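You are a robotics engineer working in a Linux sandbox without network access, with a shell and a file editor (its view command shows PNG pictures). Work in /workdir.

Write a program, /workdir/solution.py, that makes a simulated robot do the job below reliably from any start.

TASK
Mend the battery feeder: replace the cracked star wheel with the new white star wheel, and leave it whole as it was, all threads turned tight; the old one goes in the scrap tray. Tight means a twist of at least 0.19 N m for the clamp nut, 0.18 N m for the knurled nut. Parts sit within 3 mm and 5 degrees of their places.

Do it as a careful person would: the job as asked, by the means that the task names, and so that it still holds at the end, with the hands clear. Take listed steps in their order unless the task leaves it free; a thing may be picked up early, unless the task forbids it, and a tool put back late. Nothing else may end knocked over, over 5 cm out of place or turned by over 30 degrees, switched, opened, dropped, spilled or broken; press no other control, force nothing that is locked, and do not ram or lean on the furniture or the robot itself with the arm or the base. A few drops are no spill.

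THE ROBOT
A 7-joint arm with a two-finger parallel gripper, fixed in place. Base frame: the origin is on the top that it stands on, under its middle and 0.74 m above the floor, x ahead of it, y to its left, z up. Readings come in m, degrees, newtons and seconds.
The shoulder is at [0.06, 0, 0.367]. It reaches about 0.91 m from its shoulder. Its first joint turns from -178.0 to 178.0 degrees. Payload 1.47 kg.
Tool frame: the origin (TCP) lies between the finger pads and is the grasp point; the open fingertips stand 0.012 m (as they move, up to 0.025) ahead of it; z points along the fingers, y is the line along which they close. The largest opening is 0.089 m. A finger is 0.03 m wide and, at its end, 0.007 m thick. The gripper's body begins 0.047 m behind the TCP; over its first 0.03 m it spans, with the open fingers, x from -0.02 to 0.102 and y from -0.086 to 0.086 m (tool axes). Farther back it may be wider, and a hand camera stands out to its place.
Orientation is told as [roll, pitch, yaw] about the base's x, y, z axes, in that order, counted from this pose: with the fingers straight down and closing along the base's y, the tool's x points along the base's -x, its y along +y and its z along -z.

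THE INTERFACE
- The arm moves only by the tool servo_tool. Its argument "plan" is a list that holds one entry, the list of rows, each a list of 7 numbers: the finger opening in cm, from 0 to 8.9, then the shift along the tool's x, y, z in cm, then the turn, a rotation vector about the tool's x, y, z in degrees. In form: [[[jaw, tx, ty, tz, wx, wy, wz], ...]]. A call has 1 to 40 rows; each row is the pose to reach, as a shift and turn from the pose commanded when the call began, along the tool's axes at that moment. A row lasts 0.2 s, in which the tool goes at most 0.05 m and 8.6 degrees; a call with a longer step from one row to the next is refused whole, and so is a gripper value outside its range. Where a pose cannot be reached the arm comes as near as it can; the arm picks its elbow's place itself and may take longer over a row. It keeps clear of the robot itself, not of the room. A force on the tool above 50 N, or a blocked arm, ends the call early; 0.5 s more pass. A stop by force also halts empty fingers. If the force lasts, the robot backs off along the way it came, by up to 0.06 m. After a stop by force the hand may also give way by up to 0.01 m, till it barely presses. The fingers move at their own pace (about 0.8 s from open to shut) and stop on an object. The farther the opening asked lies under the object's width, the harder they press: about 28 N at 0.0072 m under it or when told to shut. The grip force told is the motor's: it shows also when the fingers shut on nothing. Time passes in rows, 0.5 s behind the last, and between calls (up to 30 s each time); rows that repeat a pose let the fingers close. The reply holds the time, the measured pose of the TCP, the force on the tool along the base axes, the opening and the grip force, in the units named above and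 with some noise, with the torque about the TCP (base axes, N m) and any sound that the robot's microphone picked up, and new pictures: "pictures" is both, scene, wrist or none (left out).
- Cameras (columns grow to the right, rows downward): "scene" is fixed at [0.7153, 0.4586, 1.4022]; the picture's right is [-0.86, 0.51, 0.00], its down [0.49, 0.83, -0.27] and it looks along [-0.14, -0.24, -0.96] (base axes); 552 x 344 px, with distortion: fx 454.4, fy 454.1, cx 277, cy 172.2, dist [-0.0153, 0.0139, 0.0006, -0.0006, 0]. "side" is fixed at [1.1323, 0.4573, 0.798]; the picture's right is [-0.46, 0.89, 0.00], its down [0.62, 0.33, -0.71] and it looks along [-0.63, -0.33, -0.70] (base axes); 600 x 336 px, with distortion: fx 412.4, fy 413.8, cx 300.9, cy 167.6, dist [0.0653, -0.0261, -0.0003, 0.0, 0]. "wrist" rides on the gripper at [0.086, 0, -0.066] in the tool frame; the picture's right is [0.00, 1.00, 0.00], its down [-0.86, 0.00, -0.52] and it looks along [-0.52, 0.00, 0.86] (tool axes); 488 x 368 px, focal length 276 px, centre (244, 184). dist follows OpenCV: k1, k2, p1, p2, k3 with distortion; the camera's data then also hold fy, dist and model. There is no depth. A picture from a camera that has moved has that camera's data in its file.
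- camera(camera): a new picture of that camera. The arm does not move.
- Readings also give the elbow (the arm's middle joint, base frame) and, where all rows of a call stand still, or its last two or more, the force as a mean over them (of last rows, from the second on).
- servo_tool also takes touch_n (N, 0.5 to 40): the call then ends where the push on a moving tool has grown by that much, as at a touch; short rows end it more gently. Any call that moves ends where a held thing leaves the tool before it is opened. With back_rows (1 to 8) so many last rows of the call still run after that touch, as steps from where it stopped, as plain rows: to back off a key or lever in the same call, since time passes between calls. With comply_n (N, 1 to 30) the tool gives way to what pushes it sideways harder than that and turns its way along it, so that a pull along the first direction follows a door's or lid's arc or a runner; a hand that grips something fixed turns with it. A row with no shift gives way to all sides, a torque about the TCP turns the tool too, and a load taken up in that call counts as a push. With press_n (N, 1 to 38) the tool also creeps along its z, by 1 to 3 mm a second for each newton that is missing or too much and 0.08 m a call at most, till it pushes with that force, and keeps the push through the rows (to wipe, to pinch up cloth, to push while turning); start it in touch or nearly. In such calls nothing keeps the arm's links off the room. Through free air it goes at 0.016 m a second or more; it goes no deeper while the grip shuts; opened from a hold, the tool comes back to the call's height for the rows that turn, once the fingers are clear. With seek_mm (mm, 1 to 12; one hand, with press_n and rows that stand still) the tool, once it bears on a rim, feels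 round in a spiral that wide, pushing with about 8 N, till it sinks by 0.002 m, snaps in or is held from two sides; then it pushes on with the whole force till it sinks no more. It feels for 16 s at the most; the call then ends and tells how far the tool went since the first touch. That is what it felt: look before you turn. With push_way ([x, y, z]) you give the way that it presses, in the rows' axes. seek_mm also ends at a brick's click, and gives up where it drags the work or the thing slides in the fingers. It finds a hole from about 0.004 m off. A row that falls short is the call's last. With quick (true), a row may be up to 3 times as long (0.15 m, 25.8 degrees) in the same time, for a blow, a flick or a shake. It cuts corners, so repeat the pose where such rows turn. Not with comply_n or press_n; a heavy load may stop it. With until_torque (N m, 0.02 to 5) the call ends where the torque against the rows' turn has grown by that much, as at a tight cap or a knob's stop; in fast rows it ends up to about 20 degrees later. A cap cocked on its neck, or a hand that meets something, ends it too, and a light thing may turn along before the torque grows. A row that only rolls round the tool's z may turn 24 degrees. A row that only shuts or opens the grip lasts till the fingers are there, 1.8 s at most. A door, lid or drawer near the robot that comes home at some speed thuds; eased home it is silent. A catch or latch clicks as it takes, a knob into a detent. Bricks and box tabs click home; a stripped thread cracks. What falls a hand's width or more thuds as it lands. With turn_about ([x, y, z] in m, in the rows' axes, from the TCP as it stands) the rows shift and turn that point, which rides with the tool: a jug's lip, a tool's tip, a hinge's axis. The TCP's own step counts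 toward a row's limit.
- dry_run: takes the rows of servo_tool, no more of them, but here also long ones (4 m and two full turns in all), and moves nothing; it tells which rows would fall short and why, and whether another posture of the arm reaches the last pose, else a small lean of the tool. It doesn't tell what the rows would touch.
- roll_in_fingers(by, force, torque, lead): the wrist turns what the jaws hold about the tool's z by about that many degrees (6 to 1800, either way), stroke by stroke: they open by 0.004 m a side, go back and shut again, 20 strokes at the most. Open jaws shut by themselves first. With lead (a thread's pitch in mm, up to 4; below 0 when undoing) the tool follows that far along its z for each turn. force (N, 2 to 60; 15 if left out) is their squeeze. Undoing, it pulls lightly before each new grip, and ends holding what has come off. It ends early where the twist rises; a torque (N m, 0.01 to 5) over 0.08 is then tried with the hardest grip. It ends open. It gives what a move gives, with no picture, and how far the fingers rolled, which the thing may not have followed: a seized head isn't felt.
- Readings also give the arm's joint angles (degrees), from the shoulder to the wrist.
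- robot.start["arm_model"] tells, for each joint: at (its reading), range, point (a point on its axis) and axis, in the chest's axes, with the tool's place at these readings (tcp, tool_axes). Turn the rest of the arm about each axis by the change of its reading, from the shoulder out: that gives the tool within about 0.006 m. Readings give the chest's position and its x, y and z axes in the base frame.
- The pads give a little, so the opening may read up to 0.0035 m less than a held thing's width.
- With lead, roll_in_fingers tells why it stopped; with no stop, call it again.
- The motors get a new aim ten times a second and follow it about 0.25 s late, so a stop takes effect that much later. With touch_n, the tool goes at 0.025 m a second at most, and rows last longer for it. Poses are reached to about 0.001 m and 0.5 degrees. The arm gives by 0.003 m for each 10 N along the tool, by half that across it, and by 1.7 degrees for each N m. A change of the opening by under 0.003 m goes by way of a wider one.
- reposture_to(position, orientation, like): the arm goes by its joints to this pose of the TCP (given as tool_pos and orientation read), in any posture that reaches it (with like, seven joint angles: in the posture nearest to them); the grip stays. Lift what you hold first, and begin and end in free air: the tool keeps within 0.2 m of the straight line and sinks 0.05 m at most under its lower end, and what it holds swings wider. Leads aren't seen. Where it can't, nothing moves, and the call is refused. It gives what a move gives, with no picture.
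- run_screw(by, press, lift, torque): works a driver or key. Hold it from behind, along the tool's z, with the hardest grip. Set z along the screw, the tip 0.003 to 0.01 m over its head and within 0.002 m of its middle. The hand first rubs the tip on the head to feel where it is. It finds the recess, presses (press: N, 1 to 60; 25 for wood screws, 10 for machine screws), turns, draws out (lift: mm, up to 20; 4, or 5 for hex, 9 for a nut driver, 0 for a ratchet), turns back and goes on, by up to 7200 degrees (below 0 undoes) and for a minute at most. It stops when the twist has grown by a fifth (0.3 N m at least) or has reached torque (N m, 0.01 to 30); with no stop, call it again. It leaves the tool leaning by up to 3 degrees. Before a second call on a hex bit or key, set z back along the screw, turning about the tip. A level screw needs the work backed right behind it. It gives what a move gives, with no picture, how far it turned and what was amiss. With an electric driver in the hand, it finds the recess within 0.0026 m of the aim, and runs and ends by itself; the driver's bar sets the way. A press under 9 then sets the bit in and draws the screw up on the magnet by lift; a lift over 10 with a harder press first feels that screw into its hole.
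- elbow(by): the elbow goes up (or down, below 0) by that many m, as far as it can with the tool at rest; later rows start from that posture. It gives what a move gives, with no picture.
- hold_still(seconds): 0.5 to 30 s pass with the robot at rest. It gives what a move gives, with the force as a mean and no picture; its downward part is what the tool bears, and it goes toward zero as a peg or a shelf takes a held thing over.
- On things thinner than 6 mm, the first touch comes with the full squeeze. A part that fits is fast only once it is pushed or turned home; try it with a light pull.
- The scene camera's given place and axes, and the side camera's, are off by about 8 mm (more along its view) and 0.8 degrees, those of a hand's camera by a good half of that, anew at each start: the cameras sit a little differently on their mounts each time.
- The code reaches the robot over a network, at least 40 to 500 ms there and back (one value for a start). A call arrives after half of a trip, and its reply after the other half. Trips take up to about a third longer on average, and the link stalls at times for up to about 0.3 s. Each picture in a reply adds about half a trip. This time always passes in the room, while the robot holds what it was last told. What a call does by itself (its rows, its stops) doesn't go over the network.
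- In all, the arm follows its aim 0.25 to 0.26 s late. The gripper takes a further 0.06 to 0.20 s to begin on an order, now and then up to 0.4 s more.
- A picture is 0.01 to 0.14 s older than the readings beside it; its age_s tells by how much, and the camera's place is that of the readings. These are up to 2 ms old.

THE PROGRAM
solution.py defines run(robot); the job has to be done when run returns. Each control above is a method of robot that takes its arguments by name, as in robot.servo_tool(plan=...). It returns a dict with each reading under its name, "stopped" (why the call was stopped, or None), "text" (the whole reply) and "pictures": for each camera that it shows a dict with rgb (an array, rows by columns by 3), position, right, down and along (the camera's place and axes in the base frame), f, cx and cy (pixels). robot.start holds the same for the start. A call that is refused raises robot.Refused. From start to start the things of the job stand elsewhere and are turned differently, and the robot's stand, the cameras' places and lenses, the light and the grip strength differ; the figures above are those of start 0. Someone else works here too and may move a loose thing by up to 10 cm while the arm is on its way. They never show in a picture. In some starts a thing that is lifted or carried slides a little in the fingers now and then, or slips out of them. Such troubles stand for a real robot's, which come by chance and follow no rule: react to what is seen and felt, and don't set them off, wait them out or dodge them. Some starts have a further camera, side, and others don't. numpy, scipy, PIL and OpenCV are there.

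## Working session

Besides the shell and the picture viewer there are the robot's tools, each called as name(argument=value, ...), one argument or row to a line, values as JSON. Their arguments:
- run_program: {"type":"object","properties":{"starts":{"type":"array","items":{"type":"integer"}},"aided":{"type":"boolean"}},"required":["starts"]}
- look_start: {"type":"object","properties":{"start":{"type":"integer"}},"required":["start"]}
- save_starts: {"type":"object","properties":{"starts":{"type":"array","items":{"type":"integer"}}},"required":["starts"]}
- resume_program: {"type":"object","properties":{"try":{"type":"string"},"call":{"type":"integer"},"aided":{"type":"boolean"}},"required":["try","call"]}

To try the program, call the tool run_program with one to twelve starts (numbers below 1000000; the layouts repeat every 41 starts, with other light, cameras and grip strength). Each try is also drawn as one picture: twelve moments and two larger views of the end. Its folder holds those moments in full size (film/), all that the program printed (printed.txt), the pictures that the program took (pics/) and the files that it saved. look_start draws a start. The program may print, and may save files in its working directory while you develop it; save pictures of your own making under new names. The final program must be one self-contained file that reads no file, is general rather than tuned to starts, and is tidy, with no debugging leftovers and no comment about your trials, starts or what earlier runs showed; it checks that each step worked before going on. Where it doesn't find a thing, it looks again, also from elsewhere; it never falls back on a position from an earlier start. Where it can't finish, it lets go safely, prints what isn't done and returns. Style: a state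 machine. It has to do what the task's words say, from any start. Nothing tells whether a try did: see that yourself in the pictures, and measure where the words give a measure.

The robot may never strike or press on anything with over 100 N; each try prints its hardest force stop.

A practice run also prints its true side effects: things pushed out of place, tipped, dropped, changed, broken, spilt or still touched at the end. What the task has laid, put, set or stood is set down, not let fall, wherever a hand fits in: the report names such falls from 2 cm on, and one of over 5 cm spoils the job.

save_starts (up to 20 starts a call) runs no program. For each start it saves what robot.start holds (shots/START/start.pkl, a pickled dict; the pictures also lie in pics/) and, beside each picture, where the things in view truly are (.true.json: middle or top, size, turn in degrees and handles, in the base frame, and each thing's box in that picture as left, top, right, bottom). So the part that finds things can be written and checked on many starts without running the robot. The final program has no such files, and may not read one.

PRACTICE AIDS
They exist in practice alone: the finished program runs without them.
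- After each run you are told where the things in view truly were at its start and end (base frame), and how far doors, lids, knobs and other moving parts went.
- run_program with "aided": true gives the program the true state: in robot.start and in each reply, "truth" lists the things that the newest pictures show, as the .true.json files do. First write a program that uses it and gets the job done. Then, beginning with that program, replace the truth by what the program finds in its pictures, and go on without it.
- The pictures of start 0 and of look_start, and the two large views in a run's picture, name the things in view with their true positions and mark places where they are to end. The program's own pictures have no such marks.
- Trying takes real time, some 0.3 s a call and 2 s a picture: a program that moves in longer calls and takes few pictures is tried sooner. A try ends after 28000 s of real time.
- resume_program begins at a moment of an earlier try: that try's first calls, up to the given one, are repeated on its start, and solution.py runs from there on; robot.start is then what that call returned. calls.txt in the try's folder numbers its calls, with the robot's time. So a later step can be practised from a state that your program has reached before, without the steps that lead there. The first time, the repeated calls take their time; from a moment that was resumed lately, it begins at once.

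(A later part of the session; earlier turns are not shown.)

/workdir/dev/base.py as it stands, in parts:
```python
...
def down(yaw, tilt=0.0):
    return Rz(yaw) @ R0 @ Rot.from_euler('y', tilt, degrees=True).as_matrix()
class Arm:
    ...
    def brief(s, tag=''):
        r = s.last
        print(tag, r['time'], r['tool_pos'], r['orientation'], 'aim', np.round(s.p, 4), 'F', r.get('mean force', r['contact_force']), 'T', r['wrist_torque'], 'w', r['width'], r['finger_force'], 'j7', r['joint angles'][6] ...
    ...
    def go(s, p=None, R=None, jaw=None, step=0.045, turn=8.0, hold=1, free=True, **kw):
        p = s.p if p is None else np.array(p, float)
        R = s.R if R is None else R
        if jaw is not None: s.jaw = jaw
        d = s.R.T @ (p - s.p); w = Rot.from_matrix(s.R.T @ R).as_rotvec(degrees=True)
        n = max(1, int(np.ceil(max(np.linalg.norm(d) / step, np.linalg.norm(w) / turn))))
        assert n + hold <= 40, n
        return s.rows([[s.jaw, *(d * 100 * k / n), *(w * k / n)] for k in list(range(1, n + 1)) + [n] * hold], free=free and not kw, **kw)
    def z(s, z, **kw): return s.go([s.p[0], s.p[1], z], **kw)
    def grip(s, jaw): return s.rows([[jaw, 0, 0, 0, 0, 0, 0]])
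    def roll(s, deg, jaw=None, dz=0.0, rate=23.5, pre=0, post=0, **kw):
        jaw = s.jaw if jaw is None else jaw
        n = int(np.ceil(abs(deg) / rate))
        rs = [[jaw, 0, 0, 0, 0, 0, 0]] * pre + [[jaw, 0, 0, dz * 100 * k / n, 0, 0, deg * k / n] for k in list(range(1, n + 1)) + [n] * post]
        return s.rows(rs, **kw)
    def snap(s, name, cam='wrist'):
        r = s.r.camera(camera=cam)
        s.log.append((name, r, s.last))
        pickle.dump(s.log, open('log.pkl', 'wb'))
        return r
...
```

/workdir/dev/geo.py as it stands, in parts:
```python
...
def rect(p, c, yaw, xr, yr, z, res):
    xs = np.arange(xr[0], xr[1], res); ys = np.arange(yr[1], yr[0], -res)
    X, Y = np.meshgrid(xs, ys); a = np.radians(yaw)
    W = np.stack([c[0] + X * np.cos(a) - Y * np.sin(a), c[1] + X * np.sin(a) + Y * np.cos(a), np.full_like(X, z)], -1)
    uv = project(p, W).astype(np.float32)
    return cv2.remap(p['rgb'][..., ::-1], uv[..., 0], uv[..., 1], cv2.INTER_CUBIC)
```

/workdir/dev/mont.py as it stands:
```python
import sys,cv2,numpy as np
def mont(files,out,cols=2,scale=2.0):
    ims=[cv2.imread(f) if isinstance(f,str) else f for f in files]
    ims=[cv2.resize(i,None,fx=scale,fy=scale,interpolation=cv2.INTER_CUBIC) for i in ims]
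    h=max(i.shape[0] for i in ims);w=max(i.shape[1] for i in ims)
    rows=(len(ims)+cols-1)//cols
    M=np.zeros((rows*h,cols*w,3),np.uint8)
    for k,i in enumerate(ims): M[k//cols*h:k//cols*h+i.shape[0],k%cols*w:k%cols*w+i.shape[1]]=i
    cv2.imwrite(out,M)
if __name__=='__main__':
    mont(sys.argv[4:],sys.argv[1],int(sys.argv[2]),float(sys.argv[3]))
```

```bash
cd /workdir; d=$(ls -d runs/* | tail -1); cut -c1-235 $d/printed.txt | sed 's/the force on the tool changed by as much as was asked.*/TOUCH/'; python3 dev/mont.py v/m.png 4 1 $(ls $d/pics/*wrist.png | tail -n 16 )
```

```text
seat 713.9 [0.5005, 0.1306, 0.0534] [-0.1, -0.2, -90.0] aim [0.5004 0.1307 0.048 ] F [-5.3, -1.3, 7.9] T [-0.04, 0.1, -0.06] w 0.036 27.8 j7 -65.1 None
pick 728.3 [0.5, -0.0092, 0.0261] [0.0, 0.1, -89.9] aim [ 0.4994 -0.0093  0.026 ] F [0.14, 0.06, 0.06] T [0.02, 0.02, -0.03] w 0.0379 27.6 j7 -86.1 None
over 736.7 [0.5034, 0.1308, 0.1297] [0.0, 0.0, -89.9] aim [0.5011 0.1303 0.13  ] F [-0.7, 0.5, -0.2] T [-0.03, 0.01, -0.01] w 0.0379 27.7 j7 -67.7 None
down 740.1 [0.5019, 0.1303, 0.1019] [-0.1, 0.0, -89.9] aim [0.5011 0.1303 0.1019] F [-1.3, 0.0, 0.8] T [0.0, 0.02, -0.01] w 0.0379 27.9 j7 -66.2 stopped in row 13: TOUCH
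seek 747.8 [0.5, 0.1299, 0.0684] [0.5, 0.6, -90.4] aim [0.5    0.1299 0.0684] F [-2.73, -0.72, 5.23] T [-0.01, 0.01, -0.03] w 0.0379 27.1 j7 -64.4 stopped in row 3: it sank and bears again, or is held from two sides; the commanded pose
down 749.5 [0.5005, 0.1301, 0.0684] [0.4, 0.6, -90.4] aim [0.5    0.1299 0.0684] F [0.6, 0.4, 1.1] T [0.0, 0.04, -0.02] w 0.0379 27.8 j7 -64.4 stopped in row 4: TOUCH
pick 762.9 [0.6203, -0.0196, 0.0331] [-0.2, -0.1, -89.9] aim [ 0.6207 -0.02    0.0338] F [0.04, 0.03, 0.53] T [0.0, -0.08, 0.0] w 0.0361 27.7 j7 -85.3 None
over 771.5 [0.4998, 0.1301, 0.1382] [-0.2, -0.1, -89.9] aim [0.5009 0.1304 0.138 ] F [0.4, -0.1, -0.7] T [0.0, 0.0, 0.01] w 0.0361 27.9 j7 -67.2 None
down 776.1 [0.5003, 0.1297, 0.091] [-0.2, -0.1, -89.9] aim [0.5009 0.1304 0.091 ] F [-0.7, -0.8, -0.1] T [0.01, 0.06, 0.02] w 0.0361 27.8 j7 -64.3 stopped in row 19: TOUCH
pick 790.4 [0.2603, 0.3, 0.0261] [-0.2, -0.1, -89.9] aim [0.2614 0.3006 0.0256] F [0.16, 0.01, 0.0] T [0.02, 0.0, -0.02] w 0.0422 28.0 j7 -2.9 None
over 799.1 [0.4996, 0.1291, 0.1302] [-0.2, -0.1, -90.0] aim [0.5005 0.1299 0.13  ] F [1.0, 0.9, -1.3] T [0.01, 0.02, 0.02] w 0.0422 28.0 j7 -65.0 None
down 802.2 [0.5007, 0.1302, 0.1061] [-0.2, -0.1, -89.9] aim [0.5005 0.1299 0.1061] F [-2.4, -0.2, 1.0] T [-0.03, 0.09, 0.01] w 0.0422 28.2 j7 -63.2 stopped in row 11: TOUCH
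pick 815.1 [0.3299, 0.2989, 0.0298] [-0.1, 0.0, -90.0] aim [0.3299 0.299  0.0291] F [-0.2, 0.17, 0.29] T [-0.01, 0.04, 0.0] w 0.0355 27.9 j7 -15.9 None
over 825.4 [0.5009, 0.1302, 0.1322] [0.2, -0.2, -5.3] aim [0.5001 0.1298 0.132 ] F [-0.4, -0.8, -0.5] T [0.02, 0.01, -0.02] w 0.0355 27.9 j7 -145.5 None
touch 827.1 [0.5001, 0.1301, 0.1274] [0.3, -0.3, -5.2] aim [0.5001 0.1298 0.1274] F [2.7, 1.4, 0.5] T [0.08, -0.02, 0.03] w 0.0355 28.0 j7 -145.2 stopped in row 4: TOUCH
    clamp nut [0.5, 0.13, 0.109] [0.036, 0.036, 0.022] -105.0 0 [0.098, 0.12]
stroke 831.5 [0.5001, 0.1305, 0.1262] [0.1, -0.1, 34.7] aim [0.5001 0.1298 0.1243] F [-0.3, -0.5, 4.9] T [0.21, 0.24, 0.04] w 0.0355 27.8 j7 149.1 None
    clamp nut [0.5, 0.13, 0.108] [0.036, 0.036, 0.022] -65.0 0 [0.096, 0.119]
pull 833.2 [0.5001, 0.1305, 0.1263] [0.1, -0.2, 34.8] aim [0.5001 0.1298 0.1313] F [9.93, 2.78, -16.62] T [0.21, -0.07, -0.04] w 0.0355 27.2 j7 149.1 None
stroke 842.7 [0.4999, 0.1301, 0.1262] [0.0, -0.2, 34.9] aim [0.5001 0.1298 0.1252] F [-1.2, -0.6, 3.5] T [-0.01, 0.02, 0.02] w 0.0365 27.7 j7 149.2 None
    clamp nut [0.5, 0.13, 0.106] [0.036, 0.036, 0.022] -25.0 0 [0.095, 0.117]
stroke 851.2 [0.5001, 0.1301, 0.1252] [0.0, -0.2, 34.8] aim [0.5001 0.1298 0.1241] F [1.1, -0.1, 0.2] T [0.0, -0.02, -0.01] w 0.0357 28.1 j7 148.8 None
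    clamp nut [0.5, 0.13, 0.105] [0.036, 0.036, 0.022] 14.0 0 [0.094, 0.116]
stroke 859.7 [0.5003, 0.1302, 0.1241] [-0.2, -0.3, 34.9] aim [0.5001 0.1298 0.123 ] F [3.0, 2.8, 2.2] T [-0.02, -0.01, -0.01] w 0.0355 27.2 j7 148.9 None
    clamp nut [0.5, 0.13, 0.104] [0.036, 0.036, 0.022] 55.0 0 [0.093, 0.115]
stroke 868.5 [0.4999, 0.1296, 0.122] [-0.2, 0.0, 34.9] aim [0.5001 0.1298 0.1218] F [0.3, -0.2, -0.8] T [-0.01, 0.01, 0.0] w 0.0365 27.5 j7 149.7 None
    clamp nut [0.5, 0.13, 0.103] [0.036, 0.036, 0.022] 94.0 0 [0.092, 0.114]
stroke 877.0 [0.5006, 0.1302, 0.1208] [0.0, -0.2, 34.8] aim [0.5001 0.1298 0.1207] F [0.7, 2.7, -0.6] T [0.0, 0.01, 0.0] w 0.0356 27.8 j7 148.9 None
    clamp nut [0.5, 0.13, 0.102] [0.036, 0.036, 0.022] 134.0 0 [0.091, 0.113]
stroke 883.8 [0.5005, 0.1306, 0.1213] [-0.1, -0.1, -115.0] aim [0.5005 0.1306 0.1213] F [-0.3, -1.0, 0.4] T [-0.04, -0.02, -0.22] w 0.0352 26.6 j7 -43.2 stopped in row 8: the torque grew by the amount asked; the commanded pose is now t
    clamp nut [0.5, 0.13, 0.102] [0.036, 0.036, 0.022] 22.0 0 [0.091, 0.113]
still 885.2 [0.5005, 0.1306, 0.1213] [-0.1, -0.1, -114.9] aim [0.5005 0.1306 0.1213] F [-0.04, 0.19, 0.19] T [-0.03, 0.01, -0.24] w 0.0352 26.4 j7 -43.2 None
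regrip 890.0 [0.5001, 0.1299, 0.1222] [-0.3, 0.1, -54.5] aim [0.5005 0.1306 0.1213] F [-1.47, 0.38, 0.48] T [-0.17, 0.15, 0.21] w 0.0349 27.5 j7 -98.4 None
tight 891.5 [0.5002, 0.13, 0.1222] [-0.5, 0.1, -57.1] aim [0.5005 0.1306 0.1213] F [-2.69, -0.76, 0.81] T [-0.02, 0.05, 0.27] w 0.0349 27.0 j7 -96.0 None
tight 892.9 [0.5001, 0.1299, 0.1222] [-0.4, 0.2, -59.8] aim [0.5005 0.1306 0.1213] F [-3.59, -1.1, 1.32] T [-0.2, 0.1, 0.3] w 0.0349 26.9 j7 -93.7 None
tight 894.3 [0.5001, 0.13, 0.1221] [-0.4, 0.1, -62.8] aim [0.5005 0.1306 0.1213] F [-5.2, -1.67, 3.9] T [0.08, 0.15, 0.31] w 0.0349 27.4 j7 -90.7 None
tight 895.8 [0.5002, 0.13, 0.1221] [-0.5, 0.1, -65.9] aim [0.5005 0.1306 0.1213] F [-3.61, -1.79, 3.51] T [0.03, 0.0, 0.34] w 0.0349 26.9 j7 -88.0 None
tight 897.2 [0.5002, 0.1299, 0.1221] [-0.5, 0.0, -68.3] aim [0.5005 0.1306 0.1213] F [-3.3, -2.54, 3.33] T [-0.03, 0.02, 0.78] w 0.0349 27.2 j7 -85.8 None
    clamp nut [0.5, 0.13, 0.102] [0.036, 0.036, 0.022] 9.0 0 [0.091, 0.113]
pick 913.1 [0.6523, 0.2793, 0.0243] [0.0, 0.3, -1.0] aim [0.6521 0.2787 0.0244] F [0.27, 0.0, 0.44] T [0.03, -0.19, 0.01] w 0.0479 27.5 j7 -138.2 None
over 921.9 [0.4991, 0.1294, 0.1628] [0.1, -0.1, 0.1] aim [0.4992 0.1298 0.1621] F [0.5, -0.3, -1.6] T [0.01, 0.03, 0.0] w 0.0479 27.7 j7 -151.3 None
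down 925.0 [0.5007, 0.1294, 0.139] [0.0, 0.0, -0.1] aim [0.4992 0.1298 0.139 ] F [-0.8, 0.3, 0.8] T [0.05, -0.15, 0.03] w 0.0479 28.2 j7 -148.2 stopped in row 11: TOUCH
pick 939.5 [0.399, 0.2791, 0.0292] [-0.1, 0.2, -89.9] aim [0.3984 0.2798 0.0281] F [-0.17, 0.05, 0.25] T [0.02, 0.02, 0.0] w 0.0276 28.0 j7 -25.8 None
over 949.4 [0.3994, 0.1299, 0.1651] [-0.1, 0.0, -4.9] aim [0.3984 0.1299 0.165 ] F [-0.2, 0.1, -0.1] T [-0.04, -0.03, -0.01] w 0.0276 27.8 j7 -155.1 None
touch 951.3 [0.3987, 0.13, 0.1601] [-0.2, -0.1, -5.0] aim [0.3984 0.1299 0.1601] F [-0.8, 0.7, 1.4] T [-0.04, 0.02, -0.01] w 0.0276 28.1 j7 -154.5 stopped in row 5: TOUCH
    knurled nut [0.462, 0.281, 0.01] [0.028, 0.028, 0.019] 178.0 0 [0.0, 0.019]
    knurled nut [0.398, 0.13, 0.14] [0.028, 0.028, 0.019] -94.0 0 [0.131, 0.15]
stroke 955.7 [0.3985, 0.1304, 0.1591] [-0.2, -0.1, 35.3] aim [0.3984 0.1299 0.1572] F [-3.9, -1.9, 7.2] T [-0.01, 0.11, 0.02] w 0.0276 28.4 j7 165.3 None
    knurled nut [0.462, 0.281, 0.01] [0.028, 0.028, 0.019] 178.0 0 [0.0, 0.019]
    knurled nut [0.398, 0.13, 0.139] [0.028, 0.028, 0.019] -53.0 0 [0.13, 0.149]
pull 957.3 [0.3985, 0.1304, 0.1591] [-0.2, -0.2, 35.2] aim [0.3984 0.1299 0.1642] F [6.98, -0.06, -11.06] T [0.02, -0.07, 0.05] w 0.0276 27.9 j7 165.2 None
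stroke 967.0 [0.3988, 0.1306, 0.1579] [0.2, -0.1, 34.9] aim [0.3984 0.1299 0.1583] F [2.7, 2.1, 0.1] T [0.01, -0.02, 0.01] w 0.027 27.6 j7 165.2 None
    knurled nut [0.462, 0.281, 0.01] [0.028, 0.028, 0.019] 178.0 0 [0.0, 0.019]
    knurled nut [0.398, 0.13, 0.139] [0.028, 0.028, 0.019] -14.0 0 [0.129, 0.148]
stroke 975.3 [0.3991, 0.1309, 0.1571] [-0.1, -0.3, 34.9] aim [0.3984 0.1299 0.1574] F [1.9, 1.0, -0.4] T [-0.02, 0.06, 0.04] w 0.0277 28.1 j7 165.8 None
    knurled nut [0.462, 0.281, 0.01] [0.028, 0.028, 0.019] 178.0 0 [0.0, 0.019]
    knurled nut [0.398, 0.13, 0.138] [0.028, 0.028, 0.019] 26.0 0 [0.128, 0.147]
stroke 983.8 [0.3988, 0.1305, 0.1558] [0.0, -0.1, 34.6] aim [0.3984 0.1299 0.1565] F [1.9, 1.5, -0.8] T [0.03, -0.01, 0.02] w 0.0277 27.8 j7 166.1 None
    knurled nut [0.462, 0.281, 0.01] [0.028, 0.028, 0.019] 178.0 0 [0.0, 0.019]
    knurled nut [0.398, 0.13, 0.137] [0.028, 0.028, 0.019] 65.0 0 [0.127, 0.146]
stroke 992.1 [0.3985, 0.1302, 0.1548] [0.2, -0.1, 34.9] aim [0.3984 0.1299 0.1557] F [-2.3, 3.9, 0.2] T [0.02, 0.0, 0.03] w 0.0271 27.8 j7 165.5 None
    knurled nut [0.462, 0.281, 0.01] [0.028, 0.028, 0.019] 178.0 0 [0.0, 0.019]
    knurled nut [0.398, 0.13, 0.136] [0.028, 0.028, 0.019] 106.0 0 [0.126, 0.145]
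stroke 1001.2 [0.3982, 0.1304, 0.1547] [0.0, -0.1, 34.8] aim [0.3984 0.1298 0.1548] F [1.5, -1.3, 0.8] T [-0.02, 0.0, 0.04] w 0.0272 27.9 j7 165.9 None
    knurled nut [0.462, 0.281, 0.01] [0.028, 0.028, 0.019] 178.0 0 [0.0, 0.019]
    knurled nut [0.398, 0.13, 0.135] [0.028, 0.028, 0.019] 145.0 0 [0.126, 0.145]
stroke 1009.1 [0.398, 0.1297, 0.1524] [0.1, 0.0, 107.6] aim [0.398  0.1297 0.1524] F [-2.1, -1.1, -0.6] T [0.02, 0.03, -0.05] w 0.0277 28.2 j7 93.3 stopped in row 14: the torque grew by the amount asked; the commanded pose is now the m
    knurled nut [0.462, 0.281, 0.01] [0.028, 0.028, 0.019] 178.0 0 [0.0, 0.019]
    knurled nut [0.398, 0.13, 0.134] [0.028, 0.028, 0.019] -98.0 0 [0.125, 0.144]
still 1010.6 [0.398, 0.1297, 0.1524] [0.0, 0.0, 107.7] aim [0.398  0.1297 0.1524] F [0.18, -2.02, 0.01] T [0.03, 0.0, -0.04] w 0.0277 27.5 j7 93.3 None
regrip 1014.7 [0.3981, 0.1298, 0.1532] [0.1, 0.0, 167.5] aim [0.398  0.1297 0.1524] F [0.22, -0.16, 0.42] T [0.01, -0.02, 0.01] w 0.0274 27.8 j7 33.5 None
tight 1016.1 [0.3981, 0.1298, 0.1532] [0.0, 0.0, 164.7] aim [0.398  0.1297 0.1524] F [-2.74, 0.39, 3.98] T [0.0, -0.03, 0.08] w 0.0274 27.5 j7 36.2 None
tight 1017.5 [0.3981, 0.1298, 0.1532] [0.0, -0.1, 161.7] aim [0.398  0.1297 0.1524] F [-1.12, -0.19, 2.75] T [-0.03, -0.01, 0.12] w 0.0274 27.5 j7 39.1 None
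tight 1019.0 [0.3981, 0.1297, 0.1532] [0.0, -0.1, 158.7] aim [0.398  0.1297 0.1524] F [-1.31, -0.64, 2.48] T [-0.01, 0.02, 0.11] w 0.0274 27.3 j7 42.1 None
tight 1020.4 [0.3981, 0.1297, 0.1532] [0.0, -0.1, 155.7] aim [0.398  0.1297 0.1524] F [-1.3, -0.38, 2.8] T [0.02, 0.0, 0.13] w 0.0274 28.3 j7 45.1 None
tight 1021.9 [0.3981, 0.1297, 0.1532] [0.0, 0.0, 152.6] aim [0.398  0.1297 0.1524] F [1.08, -2.06, 2.26] T [-0.03, 0.02, 0.18] w 0.0274 27.9 j7 48.3 None
tight 1023.3 [0.3981, 0.1297, 0.1532] [0.0, 0.1, 149.8] aim [0.398  0.1297 0.1524] F [-0.63, -1.12, 3.05] T [-0.02, 0.03, 0.19] w 0.0274 28.1 j7 51.2 None
tight 1024.7 [0.3982, 0.1297, 0.1531] [0.0, 0.1, 146.9] aim [0.398  0.1297 0.1524] F [-0.51, -1.03, 3.28] T [-0.03, 0.01, 0.18] w 0.0274 28.1 j7 54.2 None
tight 1026.2 [0.3979, 0.1299, 0.1531] [0.0, 0.2, 143.9] aim [0.398  0.1297 0.1524] F [1.65, -1.41, 0.41] T [0.01, -0.02, 0.09] w 0.0274 28.2 j7 57.4 None
tight 1027.6 [0.3976, 0.1305, 0.1532] [-0.1, -0.2, 140.8] aim [0.398  0.1297 0.1524] F [2.09, 2.34, -0.21] T [-0.01, -0.06, 0.16] w 0.0268 28.4 j7 59.8 None
tight 1029.0 [0.3976, 0.1306, 0.1532] [0.0, -0.2, 138.0] aim [0.398  0.1297 0.1524] F [-1.61, 1.45, 0.87] T [0.07, 0.02, 0.17] w 0.0265 28.2 j7 62.5 None
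tight 1030.5 [0.3977, 0.1305, 0.1532] [0.0, -0.3, 134.8] aim [0.398  0.1297 0.1524] F [-0.91, 0.32, 3.37] T [0.01, -0.01, 0.22] w 0.0269 28.0 j7 65.7 None
tight 1031.9 [0.3978, 0.1304, 0.1531] [0.0, -0.2, 131.9] aim [0.398  0.1297 0.1524] F [-0.54, -0.36, 3.19] T [0.0, 0.19, 0.24] w 0.0269 27.5 j7 68.6 None
    knurled nut [0.462, 0.281, 0.01] [0.028, 0.028, 0.019] 178.0 0 [0.0, 0.019]
    knurled nut [0.398, 0.13, 0.134] [0.028, 0.028, 0.019] -122.0 0 [0.125, 0.144]
```

View /workdir/v/m.png

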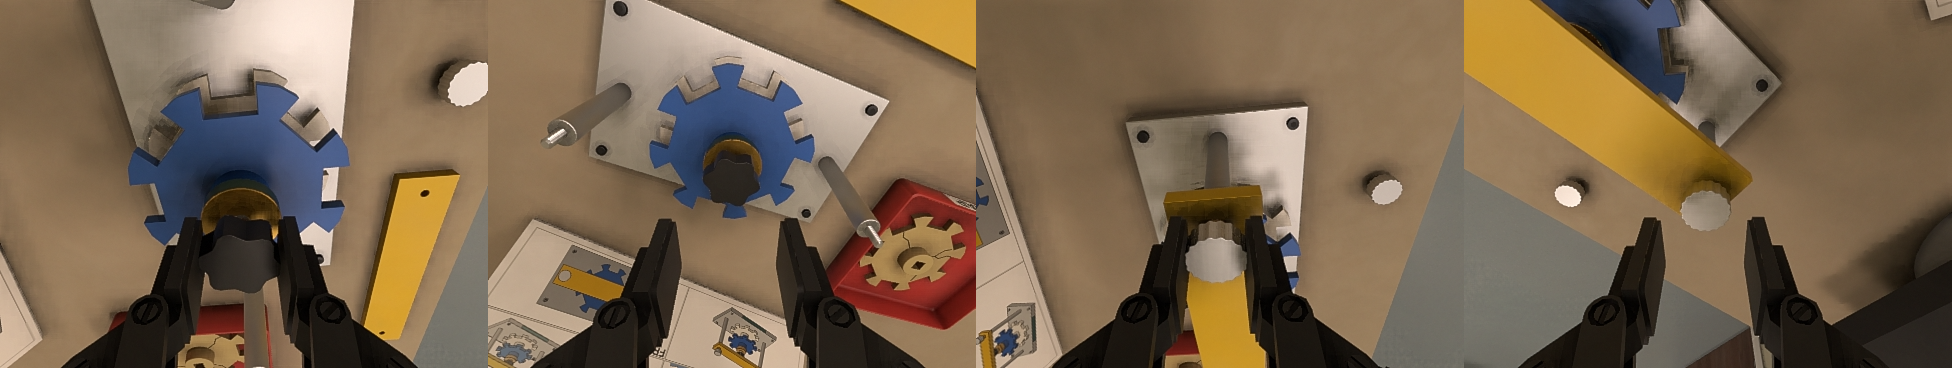

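```bash
cd /workdir; cat dev/base.py > solution.py; cat >> solution.py <<'EOF'
def run(robot):
    a = Arm(robot)
    th = robot.start['truth']
    bar = [t for t in th if t['name'] == 'guard bar'][0]
    nut = [t for t in th if t['name'] == 'knurled nut'][0]['centre']
    yaw = bar['yaw'] + 90
    az = np.degrees(np.arctan2(nut[1], nut[0] - 0.06))
    rel = (yaw - az) % 360 - 360
    a.go([*nut[:2], 0.35], down(az - 20), jaw=4.5); a.roll(-(rel + 20)); a.brief()
    a.z(0.17); a.z(0.1515, step=0.004); a.grip(0); a.snap('x'); a.brief()
    def ny(): return min([t for t in a.last['truth'] if t['name'] == 'knurled nut'], key=lambda t: np.hypot(t['centre'][0] - nut[0], t['centre'][1] - nut[1]))['yaw']
    for d in [-4] * 12 + [4] * 24:
        a.roll(d, rate=4); r = a.last
        print(r['orientation'][2], ny(), r['wrist_torque'][2], r['width'], r['finger_force'], r['contact_force'], r.get('sound', ''))
    a.grip(4); a.roll(-30); a.grip(0); a.roll(-60); print(ny())
    a.last = robot.roll_in_fingers(by=200, force=60, torque=0.3, lead=1.0); print(a.last['text'][-250:], ny())
EOF
```

```text
(no output)
```

run_program(
  starts=[1,3,5,8],
  aided=true,
)

```text
start 1: the program ran to its end; ended at 65 s after 47 calls; force stops 0; side effects: none; picture: runs/012_start1/film.png
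truly, at the start (base frame, m): star wheel middle [0.369, 0.071, 0.011], turned 177.0 degrees; star wheel middle [0.55, 0.23, 0.069], turned 180.0 degrees; clamp disc middle [0.55, 0.23, 0.085], turned 180.0 degrees; guard bar middle [0.55, 0.23, 0.12], turned 180.0 degrees; clamp nut middle [0.55, 0.23, 0.102], turned 180.0 degrees; knurled nut middle [0.652, 0.23, 0.134], turned 180.0 degrees; knurled nut middle [0.448, 0.23, 0.134], turned 180.0 degrees; cracked star wheel middle [0.55, 0.23, 0.031], turned 180.0 degrees; scrap tray top [0.84, 0.15, 0.004], turned 180.0 degrees; leaflet middle [0.656, -0.123, 0.133], turned -178.0 degrees
truly, at the end (base frame, m): star wheel middle [0.369, 0.071, 0.011], turned 177.0 degrees; star wheel middle [0.55, 0.23, 0.069], turned 180.0 degrees; clamp disc middle [0.55, 0.23, 0.085], turned 180.0 degrees; guard bar middle [0.55, 0.23, 0.12], turned 180.0 degrees; knurled nut middle [0.652, 0.23, 0.134], turned 156.0 degrees; knurled nut middle [0.448, 0.23, 0.134], turned 180.0 degrees; cracked star wheel middle [0.55, 0.23, 0.031], turned 180.0 degrees; scrap tray top [0.84, 0.15, 0.004], turned 180.0 degrees; scrap tray middle [0.84, 0.15, 0.018], turned 180.0 degrees; leaflet middle [0.656, -0.123, 0.133], turned -178.0 degrees
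 4.2 [0.6512, 0.2296, 0.3502] [0.0, -0.1, -90.1] aim [0.6522 0.23   0.3498] F [-0.4, 0.9, 0.6] T [-0.01, 0.04, 0.0] w 0.0454 0.1 j7 -86.3 None
 9.8 [0.6521, 0.2303, 0.152] [-0.2, -0.1, -90.0] aim [0.6526 0.2299 0.1516] F [-2.27, -0.33, 0.78] T [0.03, 0.04, 0.04] w 0.0275 27.4 j7 -92.6 None
-86.3 -176.0 -0.05 0.0275 27.8 [-4.1, 0.6, 1.1] 
-82.1 -172.0 -0.08 0.0275 27.9 [-0.9, 0.0, -0.1] 
-78.2 -168.0 -0.03 0.0275 27.8 [-0.7, 0.0, -1.1] 
-74.2 -164.0 -0.03 0.0275 27.7 [-0.7, 1.2, -0.8] 
-70.0 -160.0 -0.02 0.0275 28.3 [-2.3, 0.4, 1.0] 
-66.0 -156.0 -0.05 0.0275 27.8 [-2.6, 0.6, 0.7] 
-62.1 -152.0 -0.02 0.0275 28.0 [-3.1, -0.4, 0.0] 
-58.1 -148.0 -0.06 0.0275 28.2 [-2.4, -0.8, 1.5] 
-54.0 -144.0 -0.01 0.0275 28.0 [-2.7, -0.5, -0.1] 
-50.0 -140.0 -0.04 0.0275 28.4 [-3.8, -0.1, 1.1] 
-45.9 -136.0 -0.01 0.0275 28.0 [-3.8, -0.3, 1.0] 
-42.2 -132.0 -0.02 0.0275 27.3 [-3.9, 0.0, 1.4] 
-45.8 -136.0 0.0 0.0275 27.9 [-4.4, 0.5, 0.1] 
-49.7 -140.0 0.01 0.0275 28.3 [-4.0, -0.9, 1.7] 
-53.6 -144.0 0.01 0.0275 27.1 [-4.6, -0.4, 1.2] 
-57.8 -148.0 0.01 0.0275 27.6 [-4.1, -1.2, 0.7] 
-61.8 -152.0 0.06 0.0275 27.9 [-3.2, -0.3, 2.0] 
-65.8 -156.0 0.04 0.0275 27.7 [-3.6, -0.2, 0.9] 
-70.0 -160.0 0.05 0.0275 27.6 [-2.7, -0.3, 0.6] 
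-73.7 -164.0 0.0 0.0275 27.9 [0.1, -0.6, 0.1] 
-77.9 -168.0 0.03 0.0275 28.4 [-3.1, -0.1, 1.6] 
-81.8 -172.0 0.02 0.0275 27.6 [-3.2, 0.5, 1.6] 
-85.8 -176.0 0.07 0.0275 27.9 [-4.8, -0.6, 1.4] 
-90.0 -180.0 0.07 0.0275 27.8 [-3.2, 0.2, 1.5] 
-93.9 176.0 0.08 0.0275 28.0 [-3.3, -0.4, 0.6] 
-97.6 172.0 0.07 0.0275 28.1 [-2.9, 0.2, 0.9] 
-101.7 168.0 0.15 0.0275 27.8 [-2.4, -1.8, 1.2] 
-105.8 164.0 0.18 0.0275 28.0 [0.4, -0.1, -0.6] 
-109.5 161.0 0.27 0.0275 28.2 [-1.0, 0.0, 1.1] 
-113.5 157.0 0.3 0.0275 28.3 [-1.5, 0.0, 0.9] 
-117.6 156.0 0.27 0.0275 27.7 [-0.8, 0.8, 1.3] 
-121.4 155.0 0.25 0.0271 28.2 [0.4, 1.8, 1.0] 
-125.8 155.0 0.18 0.0267 27.9 [-0.2, -0.1, 0.0] 
-129.5 155.0 0.26 0.0267 28.2 [-1.5, 1.0, 2.8] 
-133.5 153.0 0.35 0.0267 28.1 [-3.7, -0.4, 1.4] 
-137.1 150.0 0.46 0.0267 28.0 [0.0, 0.4, 0.6] 
-153.0
 38.0, 60.7, -110.0]
elbow: [0.2485, 0.1756, 0.5129]
chest position: [0.0001, 0.0002, 0.3669]
chest axes: [[1.0, 0.0, 0.0], [0.0, 1.0, 0.0], [0.0, 0.0, 1.0]]
fingers rolled: 41.0
strokes: 2
stopped: the twist at the wrist rose to the torque asked for 156.0

start 3: the program ran to its end; ended at 65 s after 47 calls; force stops 0; side effects: none; picture: runs/012_start3/film.png
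truly, at the start (base frame, m): star wheel middle [0.246, -0.054, 0.011], turned -72.0 degrees; star wheel middle [0.516, -0.191, 0.069], turned 135.0 degrees; clamp disc middle [0.516, -0.191, 0.085], turned 135.0 degrees; guard bar middle [0.516, -0.191, 0.12], turned 135.0 degrees; knurled nut middle [0.588, -0.263, 0.134], turned 135.0 degrees; knurled nut middle [0.444, -0.119, 0.134], turned 135.0 degrees; cracked star wheel middle [0.516, -0.191, 0.031], turned 135.0 degrees; scrap tray top [0.665, -0.452, 0.004], turned 135.0 degrees; leaflet middle [0.308, -0.45, 0.133], turned 131.0 degrees
truly, at the end (base frame, m): star wheel middle [0.246, -0.054, 0.011], turned -72.0 degrees; star wheel middle [0.516, -0.191, 0.069], turned 135.0 degrees; clamp disc middle [0.516, -0.191, 0.085], turned 135.0 degrees; guard bar middle [0.516, -0.191, 0.12], turned 135.0 degrees; knurled nut middle [0.588, -0.263, 0.134], turned 103.0 degrees; knurled nut middle [0.444, -0.119, 0.134], turned 135.0 degrees; cracked star wheel middle [0.516, -0.191, 0.031], turned 135.0 degrees; scrap tray top [0.665, -0.452, 0.004], turned 135.0 degrees; scrap tray middle [0.665, -0.452, 0.018], turned 135.0 degrees; leaflet middle [0.308, -0.45, 0.133], turned 131.0 degrees
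 3.3 [0.589, -0.2634, 0.3495] [0.1, 0.0, -58.2] aim [ 0.5886 -0.2633  0.3501] F [-1.4, -0.6, -0.1] T [0.01, 0.01, 0.04] w 0.0453 0.0 j7 175.5 None
 8.0 [0.5878, -0.2625, 0.1513] [0.2, 0.0, -58.2] aim [ 0.5882 -0.2632  0.1514] F [0.5, 0.14, 0.14] T [-0.01, 0.01, 0.0] w 0.0269 27.7 j7 172.8 None
-54.1 139.0 0.0 0.0269 28.0 [0.2, -0.3, 0.4] 
-50.2 143.0 -0.03 0.0269 27.8 [-0.2, -0.1, -0.4] 
-45.9 147.0 -0.03 0.0269 27.7 [0.1, -0.5, 0.1] 
-42.2 151.0 -0.01 0.0269 27.7 [-0.4, -0.1, -0.1] 
-38.3 155.0 0.02 0.0269 27.7 [0.7, -1.1, 0.1] 
-34.1 159.0 -0.03 0.0269 28.0 [-0.4, -0.4, 0.6] 
-30.2 163.0 -0.01 0.0269 28.1 [0.1, -0.1, 0.1] 
-26.1 167.0 -0.02 0.0269 27.6 [0.0, -1.0, -0.6] 
-22.3 171.0 0.01 0.0269 28.3 [-0.8, -0.7, 0.6] 
-18.2 175.0 -0.01 0.0269 27.6 [0.3, -0.2, 0.2] 
-14.2 179.0 -0.01 0.0269 27.7 [0.8, -0.8, -0.1] 
-10.1 -177.0 -0.02 0.0269 27.5 [0.4, -1.7, -0.1] 
-13.9 179.0 -0.06 0.0269 27.7 [0.5, -1.3, 0.5] 
-18.0 175.0 -0.02 0.0269 27.5 [0.1, -1.4, -0.2] 
-22.0 171.0 -0.03 0.0269 27.9 [-0.5, -1.2, 0.1] 
-25.9 168.0 0.04 0.0269 28.1 [0.1, 0.4, 0.0] 
-29.9 164.0 0.02 0.0269 27.8 [-0.1, 0.2, 0.0] 
-33.9 160.0 0.02 0.0269 27.6 [0.4, 0.2, 0.2] 
-38.0 155.0 -0.03 0.0269 27.8 [-0.7, -0.5, 0.4] 
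-42.1 151.0 0.0 0.0269 28.2 [0.8, 0.5, -0.1] 
-46.0 148.0 -0.01 0.0269 28.0 [-0.4, -0.4, 0.3] 
-49.9 144.0 0.0 0.0269 28.1 [-0.8, 1.1, -0.3] 
-54.1 139.0 0.07 0.0269 27.7 [0.5, -0.2, 0.6] 
-57.8 136.0 0.11 0.0269 28.0 [1.1, -0.1, -0.4] 
-61.0 133.0 0.06 0.0269 27.8 [5.1, -1.2, -0.9] 
-61.0 133.0 0.04 0.0269 28.2 [5.1, -2.2, 0.2] 
-61.0 133.0 0.05 0.0269 27.8 [4.1, -2.0, -0.6] 
-61.1 133.0 0.06 0.0269 28.7 [5.0, -1.4, 0.0] 
-61.1 133.0 -0.04 0.0269 27.4 [4.8, -2.7, 0.5] 
-61.1 133.0 0.01 0.0269 27.9 [4.0, -2.1, 0.3] 
-61.1 133.0 0.04 0.0269 27.0 [4.5, -1.9, 0.5] 
-61.1 133.0 -0.01 0.0269 28.1 [3.4, -3.1, -0.1] 
-61.1 133.0 0.0 0.0269 28.1 [4.2, -1.6, -0.9] 
-61.1 133.0 -0.01 0.0269 28.0 [3.5, -2.2, 0.0] 
-61.1 133.0 0.01 0.0269 27.2 [4.4, -1.8, 0.9] 
-61.1 133.0 0.0 0.0269 28.1 [4.8, -1.3, 0.0] 
-167.0
, 83.6, 88.0, -2.6]
elbow: [0.3422, 0.0865, 0.4013]
chest position: [-0.0001, 0.0001, 0.3671]
chest axes: [[1.0, 0.0, 0.0], [0.0, 1.0, 0.0], [0.0, 0.0, 1.0]]
fingers rolled: 85.0
strokes: 3
stopped: the twist at the wrist rose to the torque asked for 103.0

start 5: the program ran to its end; ended at 61 s after 47 calls; force stops 0; side effects: none; picture: runs/012_start5/film.png
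truly, at the start (base frame, m): star wheel middle [0.618, -0.546, 0.011], turned -12.0 degrees; star wheel middle [0.332, -0.446, 0.069], turned -45.0 degrees; clamp disc middle [0.332, -0.446, 0.085], turned -45.0 degrees; guard bar middle [0.332, -0.446, 0.12], turned -45.0 degrees; knurled nut middle [0.26, -0.373, 0.134], turned -45.0 degrees; knurled nut middle [0.404, -0.518, 0.134], turned -45.0 degrees; cracked star wheel middle [0.332, -0.446, 0.031], turned -45.0 degrees; scrap tray top [0.184, -0.184, 0.004], turned -45.0 degrees
truly, at the end (base frame, m): star wheel middle [0.618, -0.546, 0.011], turned -12.0 degrees; star wheel middle [0.332, -0.446, 0.069], turned -45.0 degrees; clamp disc middle [0.332, -0.446, 0.085], turned -45.0 degrees; guard bar middle [0.332, -0.446, 0.12], turned -45.0 degrees; knurled nut middle [0.26, -0.373, 0.134], turned -45.0 degrees; knurled nut middle [0.404, -0.518, 0.134], turned -45.0 degrees; cracked star wheel middle [0.332, -0.446, 0.031], turned -45.0 degrees; scrap tray top [0.184, -0.184, 0.004], turned -45.0 degrees; scrap tray middle [0.184, -0.184, 0.018], turned -45.0 degrees; leaflet middle [0.49, -0.154, 0.133], turned -42.0 degrees
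 5.0 [0.2588, -0.3727, 0.3494] [0.0, -0.2, -111.8] aim [ 0.2602 -0.3728  0.3499] F [0.2, -0.3, 0.5] T [0.0, 0.0, -0.01] w 0.0452 0.0 j7 175.0 None
 10.0 [0.2614, -0.372, 0.2526] [0.1, 0.4, -111.7] aim [ 0.2613 -0.3724  0.202 ] F [0.03, -0.18, -0.13] T [0.0, 0.0, 0.01] w 0.0 21.9 j7 175.2 None
-107.6 -45.0 0.02 0.0 22.7 [0.9, 0.4, -0.4] 
-103.9 -45.0 0.02 0.0 22.1 [-0.1, 0.4, 0.5] 
-100.0 -45.0 0.02 0.0 23.1 [-0.1, 0.0, 0.3] 
-95.9 -45.0 -0.01 0.0 22.4 [0.5, -0.6, -0.4] 
-91.8 -45.0 -0.02 0.0 23.1 [0.2, -0.3, -0.6] 
-87.8 -45.0 0.01 0.0 23.1 [0.2, -0.9, -0.1] 
-84.0 -45.0 0.02 0.0 22.4 [0.1, -0.1, -0.1] 
-79.9 -45.0 -0.02 0.0 22.7 [0.6, -0.4, -0.3] 
-75.8 -45.0 0.01 0.0 22.7 [-0.4, -0.8, 0.9] 
-71.7 -45.0 -0.07 0.0 23.3 [-0.2, -1.2, -0.1] 
-67.8 -45.0 0.01 0.0 22.4 [-0.4, -0.9, 0.8] 
-64.0 -45.0 0.02 0.0 22.5 [0.2, -0.3, 1.1] 
-67.8 -45.0 -0.01 0.0 22.9 [-1.2, 0.1, -0.2] 
-71.7 -45.0 -0.02 0.0 22.7 [-1.2, 0.0, 0.7] 
-75.7 -45.0 0.04 0.0 22.4 [-0.3, 0.0, -0.3] 
-79.6 -45.0 0.01 0.0 23.1 [0.1, -0.1, -0.5] 
-83.7 -45.0 -0.04 0.0 22.5 [-0.4, -0.1, 0.0] 
-87.9 -45.0 -0.04 0.0 22.7 [0.3, -0.2, -0.5] 
-91.9 -45.0 -0.01 0.0 22.6 [0.0, 0.1, 0.1] 
-95.7 -45.0 0.02 0.0 22.5 [0.5, 0.7, 1.1] 
-99.8 -45.0 0.0 0.0 22.6 [0.3, 0.5, -0.4] 
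-104.0 -45.0 0.02 0.0 22.8 [0.1, -0.3, 0.2] 
-107.7 -45.0 0.0 0.0 22.8 [-0.2, -0.9, 0.0] 
-111.9 -45.0 0.02 0.0 23.3 [-0.5, -0.7, -0.6] 
-111.8 -45.0 -0.01 0.0 22.2 [0.5, 0.1, 0.2] 
-111.8 -45.0 -0.03 0.0 22.4 [0.1, -0.1, 0.0] 
-111.8 -45.0 -0.03 0.0 22.7 [-0.4, -0.3, 0.4] 
-111.8 -45.0 -0.02 0.0 22.5 [0.0, -0.1, -0.6] 
-111.8 -45.0 0.01 0.0 22.6 [0.6, 0.3, -1.0] 
-111.8 -45.0 -0.01 0.0 22.8 [-0.3, -0.4, 0.5] 
-111.8 -45.0 0.02 0.0 22.7 [-0.1, -0.4, 0.5] 
-111.8 -45.0 -0.04 0.0 22.3 [-0.4, 1.1, 0.2] 
-111.8 -45.0 -0.03 0.0 23.1 [0.0, 0.7, 0.6] 
-111.8 -45.0 -0.03 0.0 23.0 [0.3, 0.0, -0.1] 
-111.8 -45.0 0.0 0.0 22.9 [0.3, 0.3, 0.6] 
-111.8 -45.0 0.02 0.0 22.1 [0.9, -0.5, -1.3] 
-45.0
0, 77.0, 106.6, 87.8]
elbow: [0.3586, 0.0227, 0.3877]
chest position: [-0.0001, 0.0001, 0.367]
chest axes: [[1.0, 0.0, 0.0], [0.0, 1.0, 0.0], [0.0, 0.0, 1.0]]
stops so far: 1
fingers rolled: 0.0
strokes: 0
stopped: the jaws are shut, and hold nothing -45.0

start 8: the program ran to its end; ended at 61 s after 47 calls; force stops 0; side effects: none; picture: runs/012_start8/film.png
truly, at the start (base frame, m): star wheel middle [0.039, 0.375, 0.011], turned -19.0 degrees; star wheel middle [0.191, 0.587, 0.069], turned -135.0 degrees; clamp disc middle [0.191, 0.587, 0.085], turned -135.0 degrees; guard bar middle [0.191, 0.587, 0.12], turned -135.0 degrees; knurled nut middle [0.263, 0.659, 0.134], turned -135.0 degrees; knurled nut middle [0.119, 0.515, 0.134], turned -135.0 degrees; cracked star wheel middle [0.191, 0.587, 0.031], turned -135.0 degrees; scrap tray top [0.452, 0.736, 0.004], turned -135.0 degrees
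truly, at the end (base frame, m): star wheel middle [0.039, 0.375, 0.011], turned -19.0 degrees; star wheel middle [0.191, 0.587, 0.069], turned -135.0 degrees; clamp disc middle [0.191, 0.587, 0.085], turned -135.0 degrees; guard bar middle [0.191, 0.587, 0.12], turned -135.0 degrees; knurled nut middle [0.263, 0.659, 0.134], turned -157.0 degrees; knurled nut middle [0.119, 0.515, 0.134], turned -135.0 degrees; cracked star wheel middle [0.191, 0.587, 0.031], turned -135.0 degrees; scrap tray top [0.452, 0.736, 0.004], turned -135.0 degrees; scrap tray middle [0.452, 0.736, 0.018], turned -135.0 degrees; leaflet middle [0.451, 0.417, 0.133], turned -139.0 degrees
 4.5 [0.2587, 0.6531, 0.35] [0.0, 0.2, -46.0] aim [0.2614 0.6562 0.3498] F [-0.1, 0.7, 0.5] T [0.0, -0.03, -0.02] w 0.0452 0.1 j7 -62.5 None
 9.6 [0.2638, 0.6576, 0.153] [0.8, 0.3, -46.1] aim [0.2603 0.6544 0.1516] F [5.9, 10.88, -0.83] T [0.07, 0.05, 0.01] w 0.0276 28.1 j7 -65.9 None
-42.5 -132.0 -0.06 0.0276 27.4 [8.6, 16.3, 1.0] 
-38.1 -127.0 -0.08 0.0276 27.7 [8.6, 16.5, 0.1] 
-34.4 -124.0 -0.02 0.0276 28.2 [9.2, 14.2, 0.1] 
-30.5 -120.0 -0.08 0.0276 27.8 [7.8, 15.3, -0.5] 
-26.4 -115.0 -0.01 0.0276 28.0 [8.3, 15.3, -0.1] 
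-22.5 -112.0 -0.05 0.0276 28.2 [7.7, 18.1, 0.1] 
-18.3 -107.0 -0.09 0.0276 28.3 [7.4, 15.2, 0.7] 
-14.4 -103.0 -0.05 0.0276 27.9 [8.4, 15.0, 0.5] 
-10.2 -99.0 -0.02 0.0276 27.7 [10.4, 17.7, -0.4] 
-6.4 -95.0 -0.04 0.0276 27.9 [10.6, 19.7, -2.2] 
-2.1 -91.0 -0.04 0.0276 28.2 [10.1, 18.1, -0.4] 
1.7 -87.0 -0.07 0.0276 27.5 [9.1, 17.0, -0.4] 
-2.0 -91.0 -0.01 0.0276 28.0 [9.0, 18.8, -0.1] 
-5.9 -95.0 0.01 0.0276 28.1 [9.9, 18.7, -0.8] 
-10.0 -99.0 -0.02 0.0276 28.1 [10.3, 17.4, 0.0] 
-13.9 -103.0 0.0 0.0276 28.3 [8.6, 16.1, -0.2] 
-18.0 -107.0 -0.03 0.0276 28.3 [8.7, 15.5, -0.1] 
-22.1 -111.0 0.02 0.0276 27.4 [9.0, 16.2, 0.8] 
-25.9 -115.0 -0.06 0.0276 27.5 [8.2, 18.5, -1.0] 
-30.1 -119.0 0.0 0.0276 28.1 [7.3, 16.1, 0.2] 
-34.0 -123.0 -0.01 0.0276 27.9 [9.3, 17.1, 1.0] 
-37.9 -127.0 0.04 0.0276 27.8 [9.1, 15.7, -0.5] 
-42.2 -131.0 0.01 0.0276 28.1 [8.2, 14.8, 0.7] 
-46.0 -135.0 0.06 0.0276 28.5 [8.8, 14.3, 0.3] 
-50.1 -139.0 0.07 0.0276 28.1 [8.9, 15.5, -0.8] 
-53.9 -143.0 0.06 0.0276 28.7 [8.8, 14.8, 0.0] 
-57.7 -146.0 0.14 0.0276 27.9 [7.6, 13.9, -0.3] 
-61.7 -150.0 0.17 0.0276 28.6 [7.4, 12.6, 0.0] 
-65.6 -154.0 0.17 0.0276 27.6 [7.7, 13.0, -0.2] 
-69.8 -155.0 0.11 0.0276 28.2 [7.4, 11.8, 1.0] 
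-73.6 -155.0 0.11 0.0271 28.2 [7.8, 9.4, -0.2] 
-77.6 -156.0 0.18 0.027 27.6 [6.9, 7.0, 0.0] 
-81.5 -157.0 0.24 0.027 27.5 [5.4, 4.5, 0.0] 
-85.6 -160.0 0.27 0.027 27.9 [5.2, 4.1, 0.3] 
-89.3 -163.0 0.34 0.027 27.9 [4.9, 3.8, -0.8] 
-93.2 -166.0 0.34 0.027 27.7 [3.9, 2.8, 0.4] 
-111.0
3, 60.9, -0.4, 62.8, -98.8]
elbow: [0.1385, 0.2601, 0.4831]
chest position: [0.0, 0.0, 0.367]
chest axes: [[1.0, 0.0, 0.0], [0.0, 1.0, 0.0], [0.0, 0.0, 1.0]]
fingers rolled: 47.0
strokes: 2
stopped: the twist at the wrist rose to the torque asked for -157.0
```

```bash
cd /workdir; ls -d runs/* | tail -4; paste <(cut -d' ' -f1-5 runs/012*/printed.txt) <(cut -d' ' -f1-5 runs/013*/printed.txt) <(cut -d' ' -f1-5 runs/014*/printed.txt) <(cut -d' ' -f1-5 runs/015*/printed.txt) | column -t -s$'\t'
```

```text
runs/012_start1
runs/012_start3
runs/012_start5
runs/012_start8bash: column: command not found
cut: 'runs/014*/printed.txt': No such file or directory
cut: 'runs/013*/printed.txt': No such file or directory
cut: 'runs/015*/printed.txt': No such file or directory
```

```bash
cd /workdir; python3 - <<'EOF'
import sys; sys.path.insert(0,'dev')
from geo import *; from mont import mont
L=pickle.load(open('runs/003_start0/log.pkl','rb'))
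print([l[0] for l in L]); print(L[1][1]['taken'], L[1][1]['text'])
P={l[0]:l[1]['pictures'] for l in L}
w=P['wheel']['wrist']
a=rect(w,(0.256,0.161),179,(-.075,.075),(-.075,.075),0.008,0.00016)
L2=pickle.load(open('runs/010_start0/log.pkl','rb')); print([l[0] for l in L2])
b=rect(L2[0][1]['pictures']['wrist'],(0.5,0.13),180,(-.03,.03),(-.03,.03),0.079,0.00016*.4)
mont([a,b],'v/m.png',2,1)
EOF
```

```text
['top', 'wheel', 'feeder', 'nut', 'n2', 'feederside', 'feederside2', 'leaf', 's', 's']
 taken
['tilted', 'held', 'tray', 'bare', 'bare2', 'held']
```

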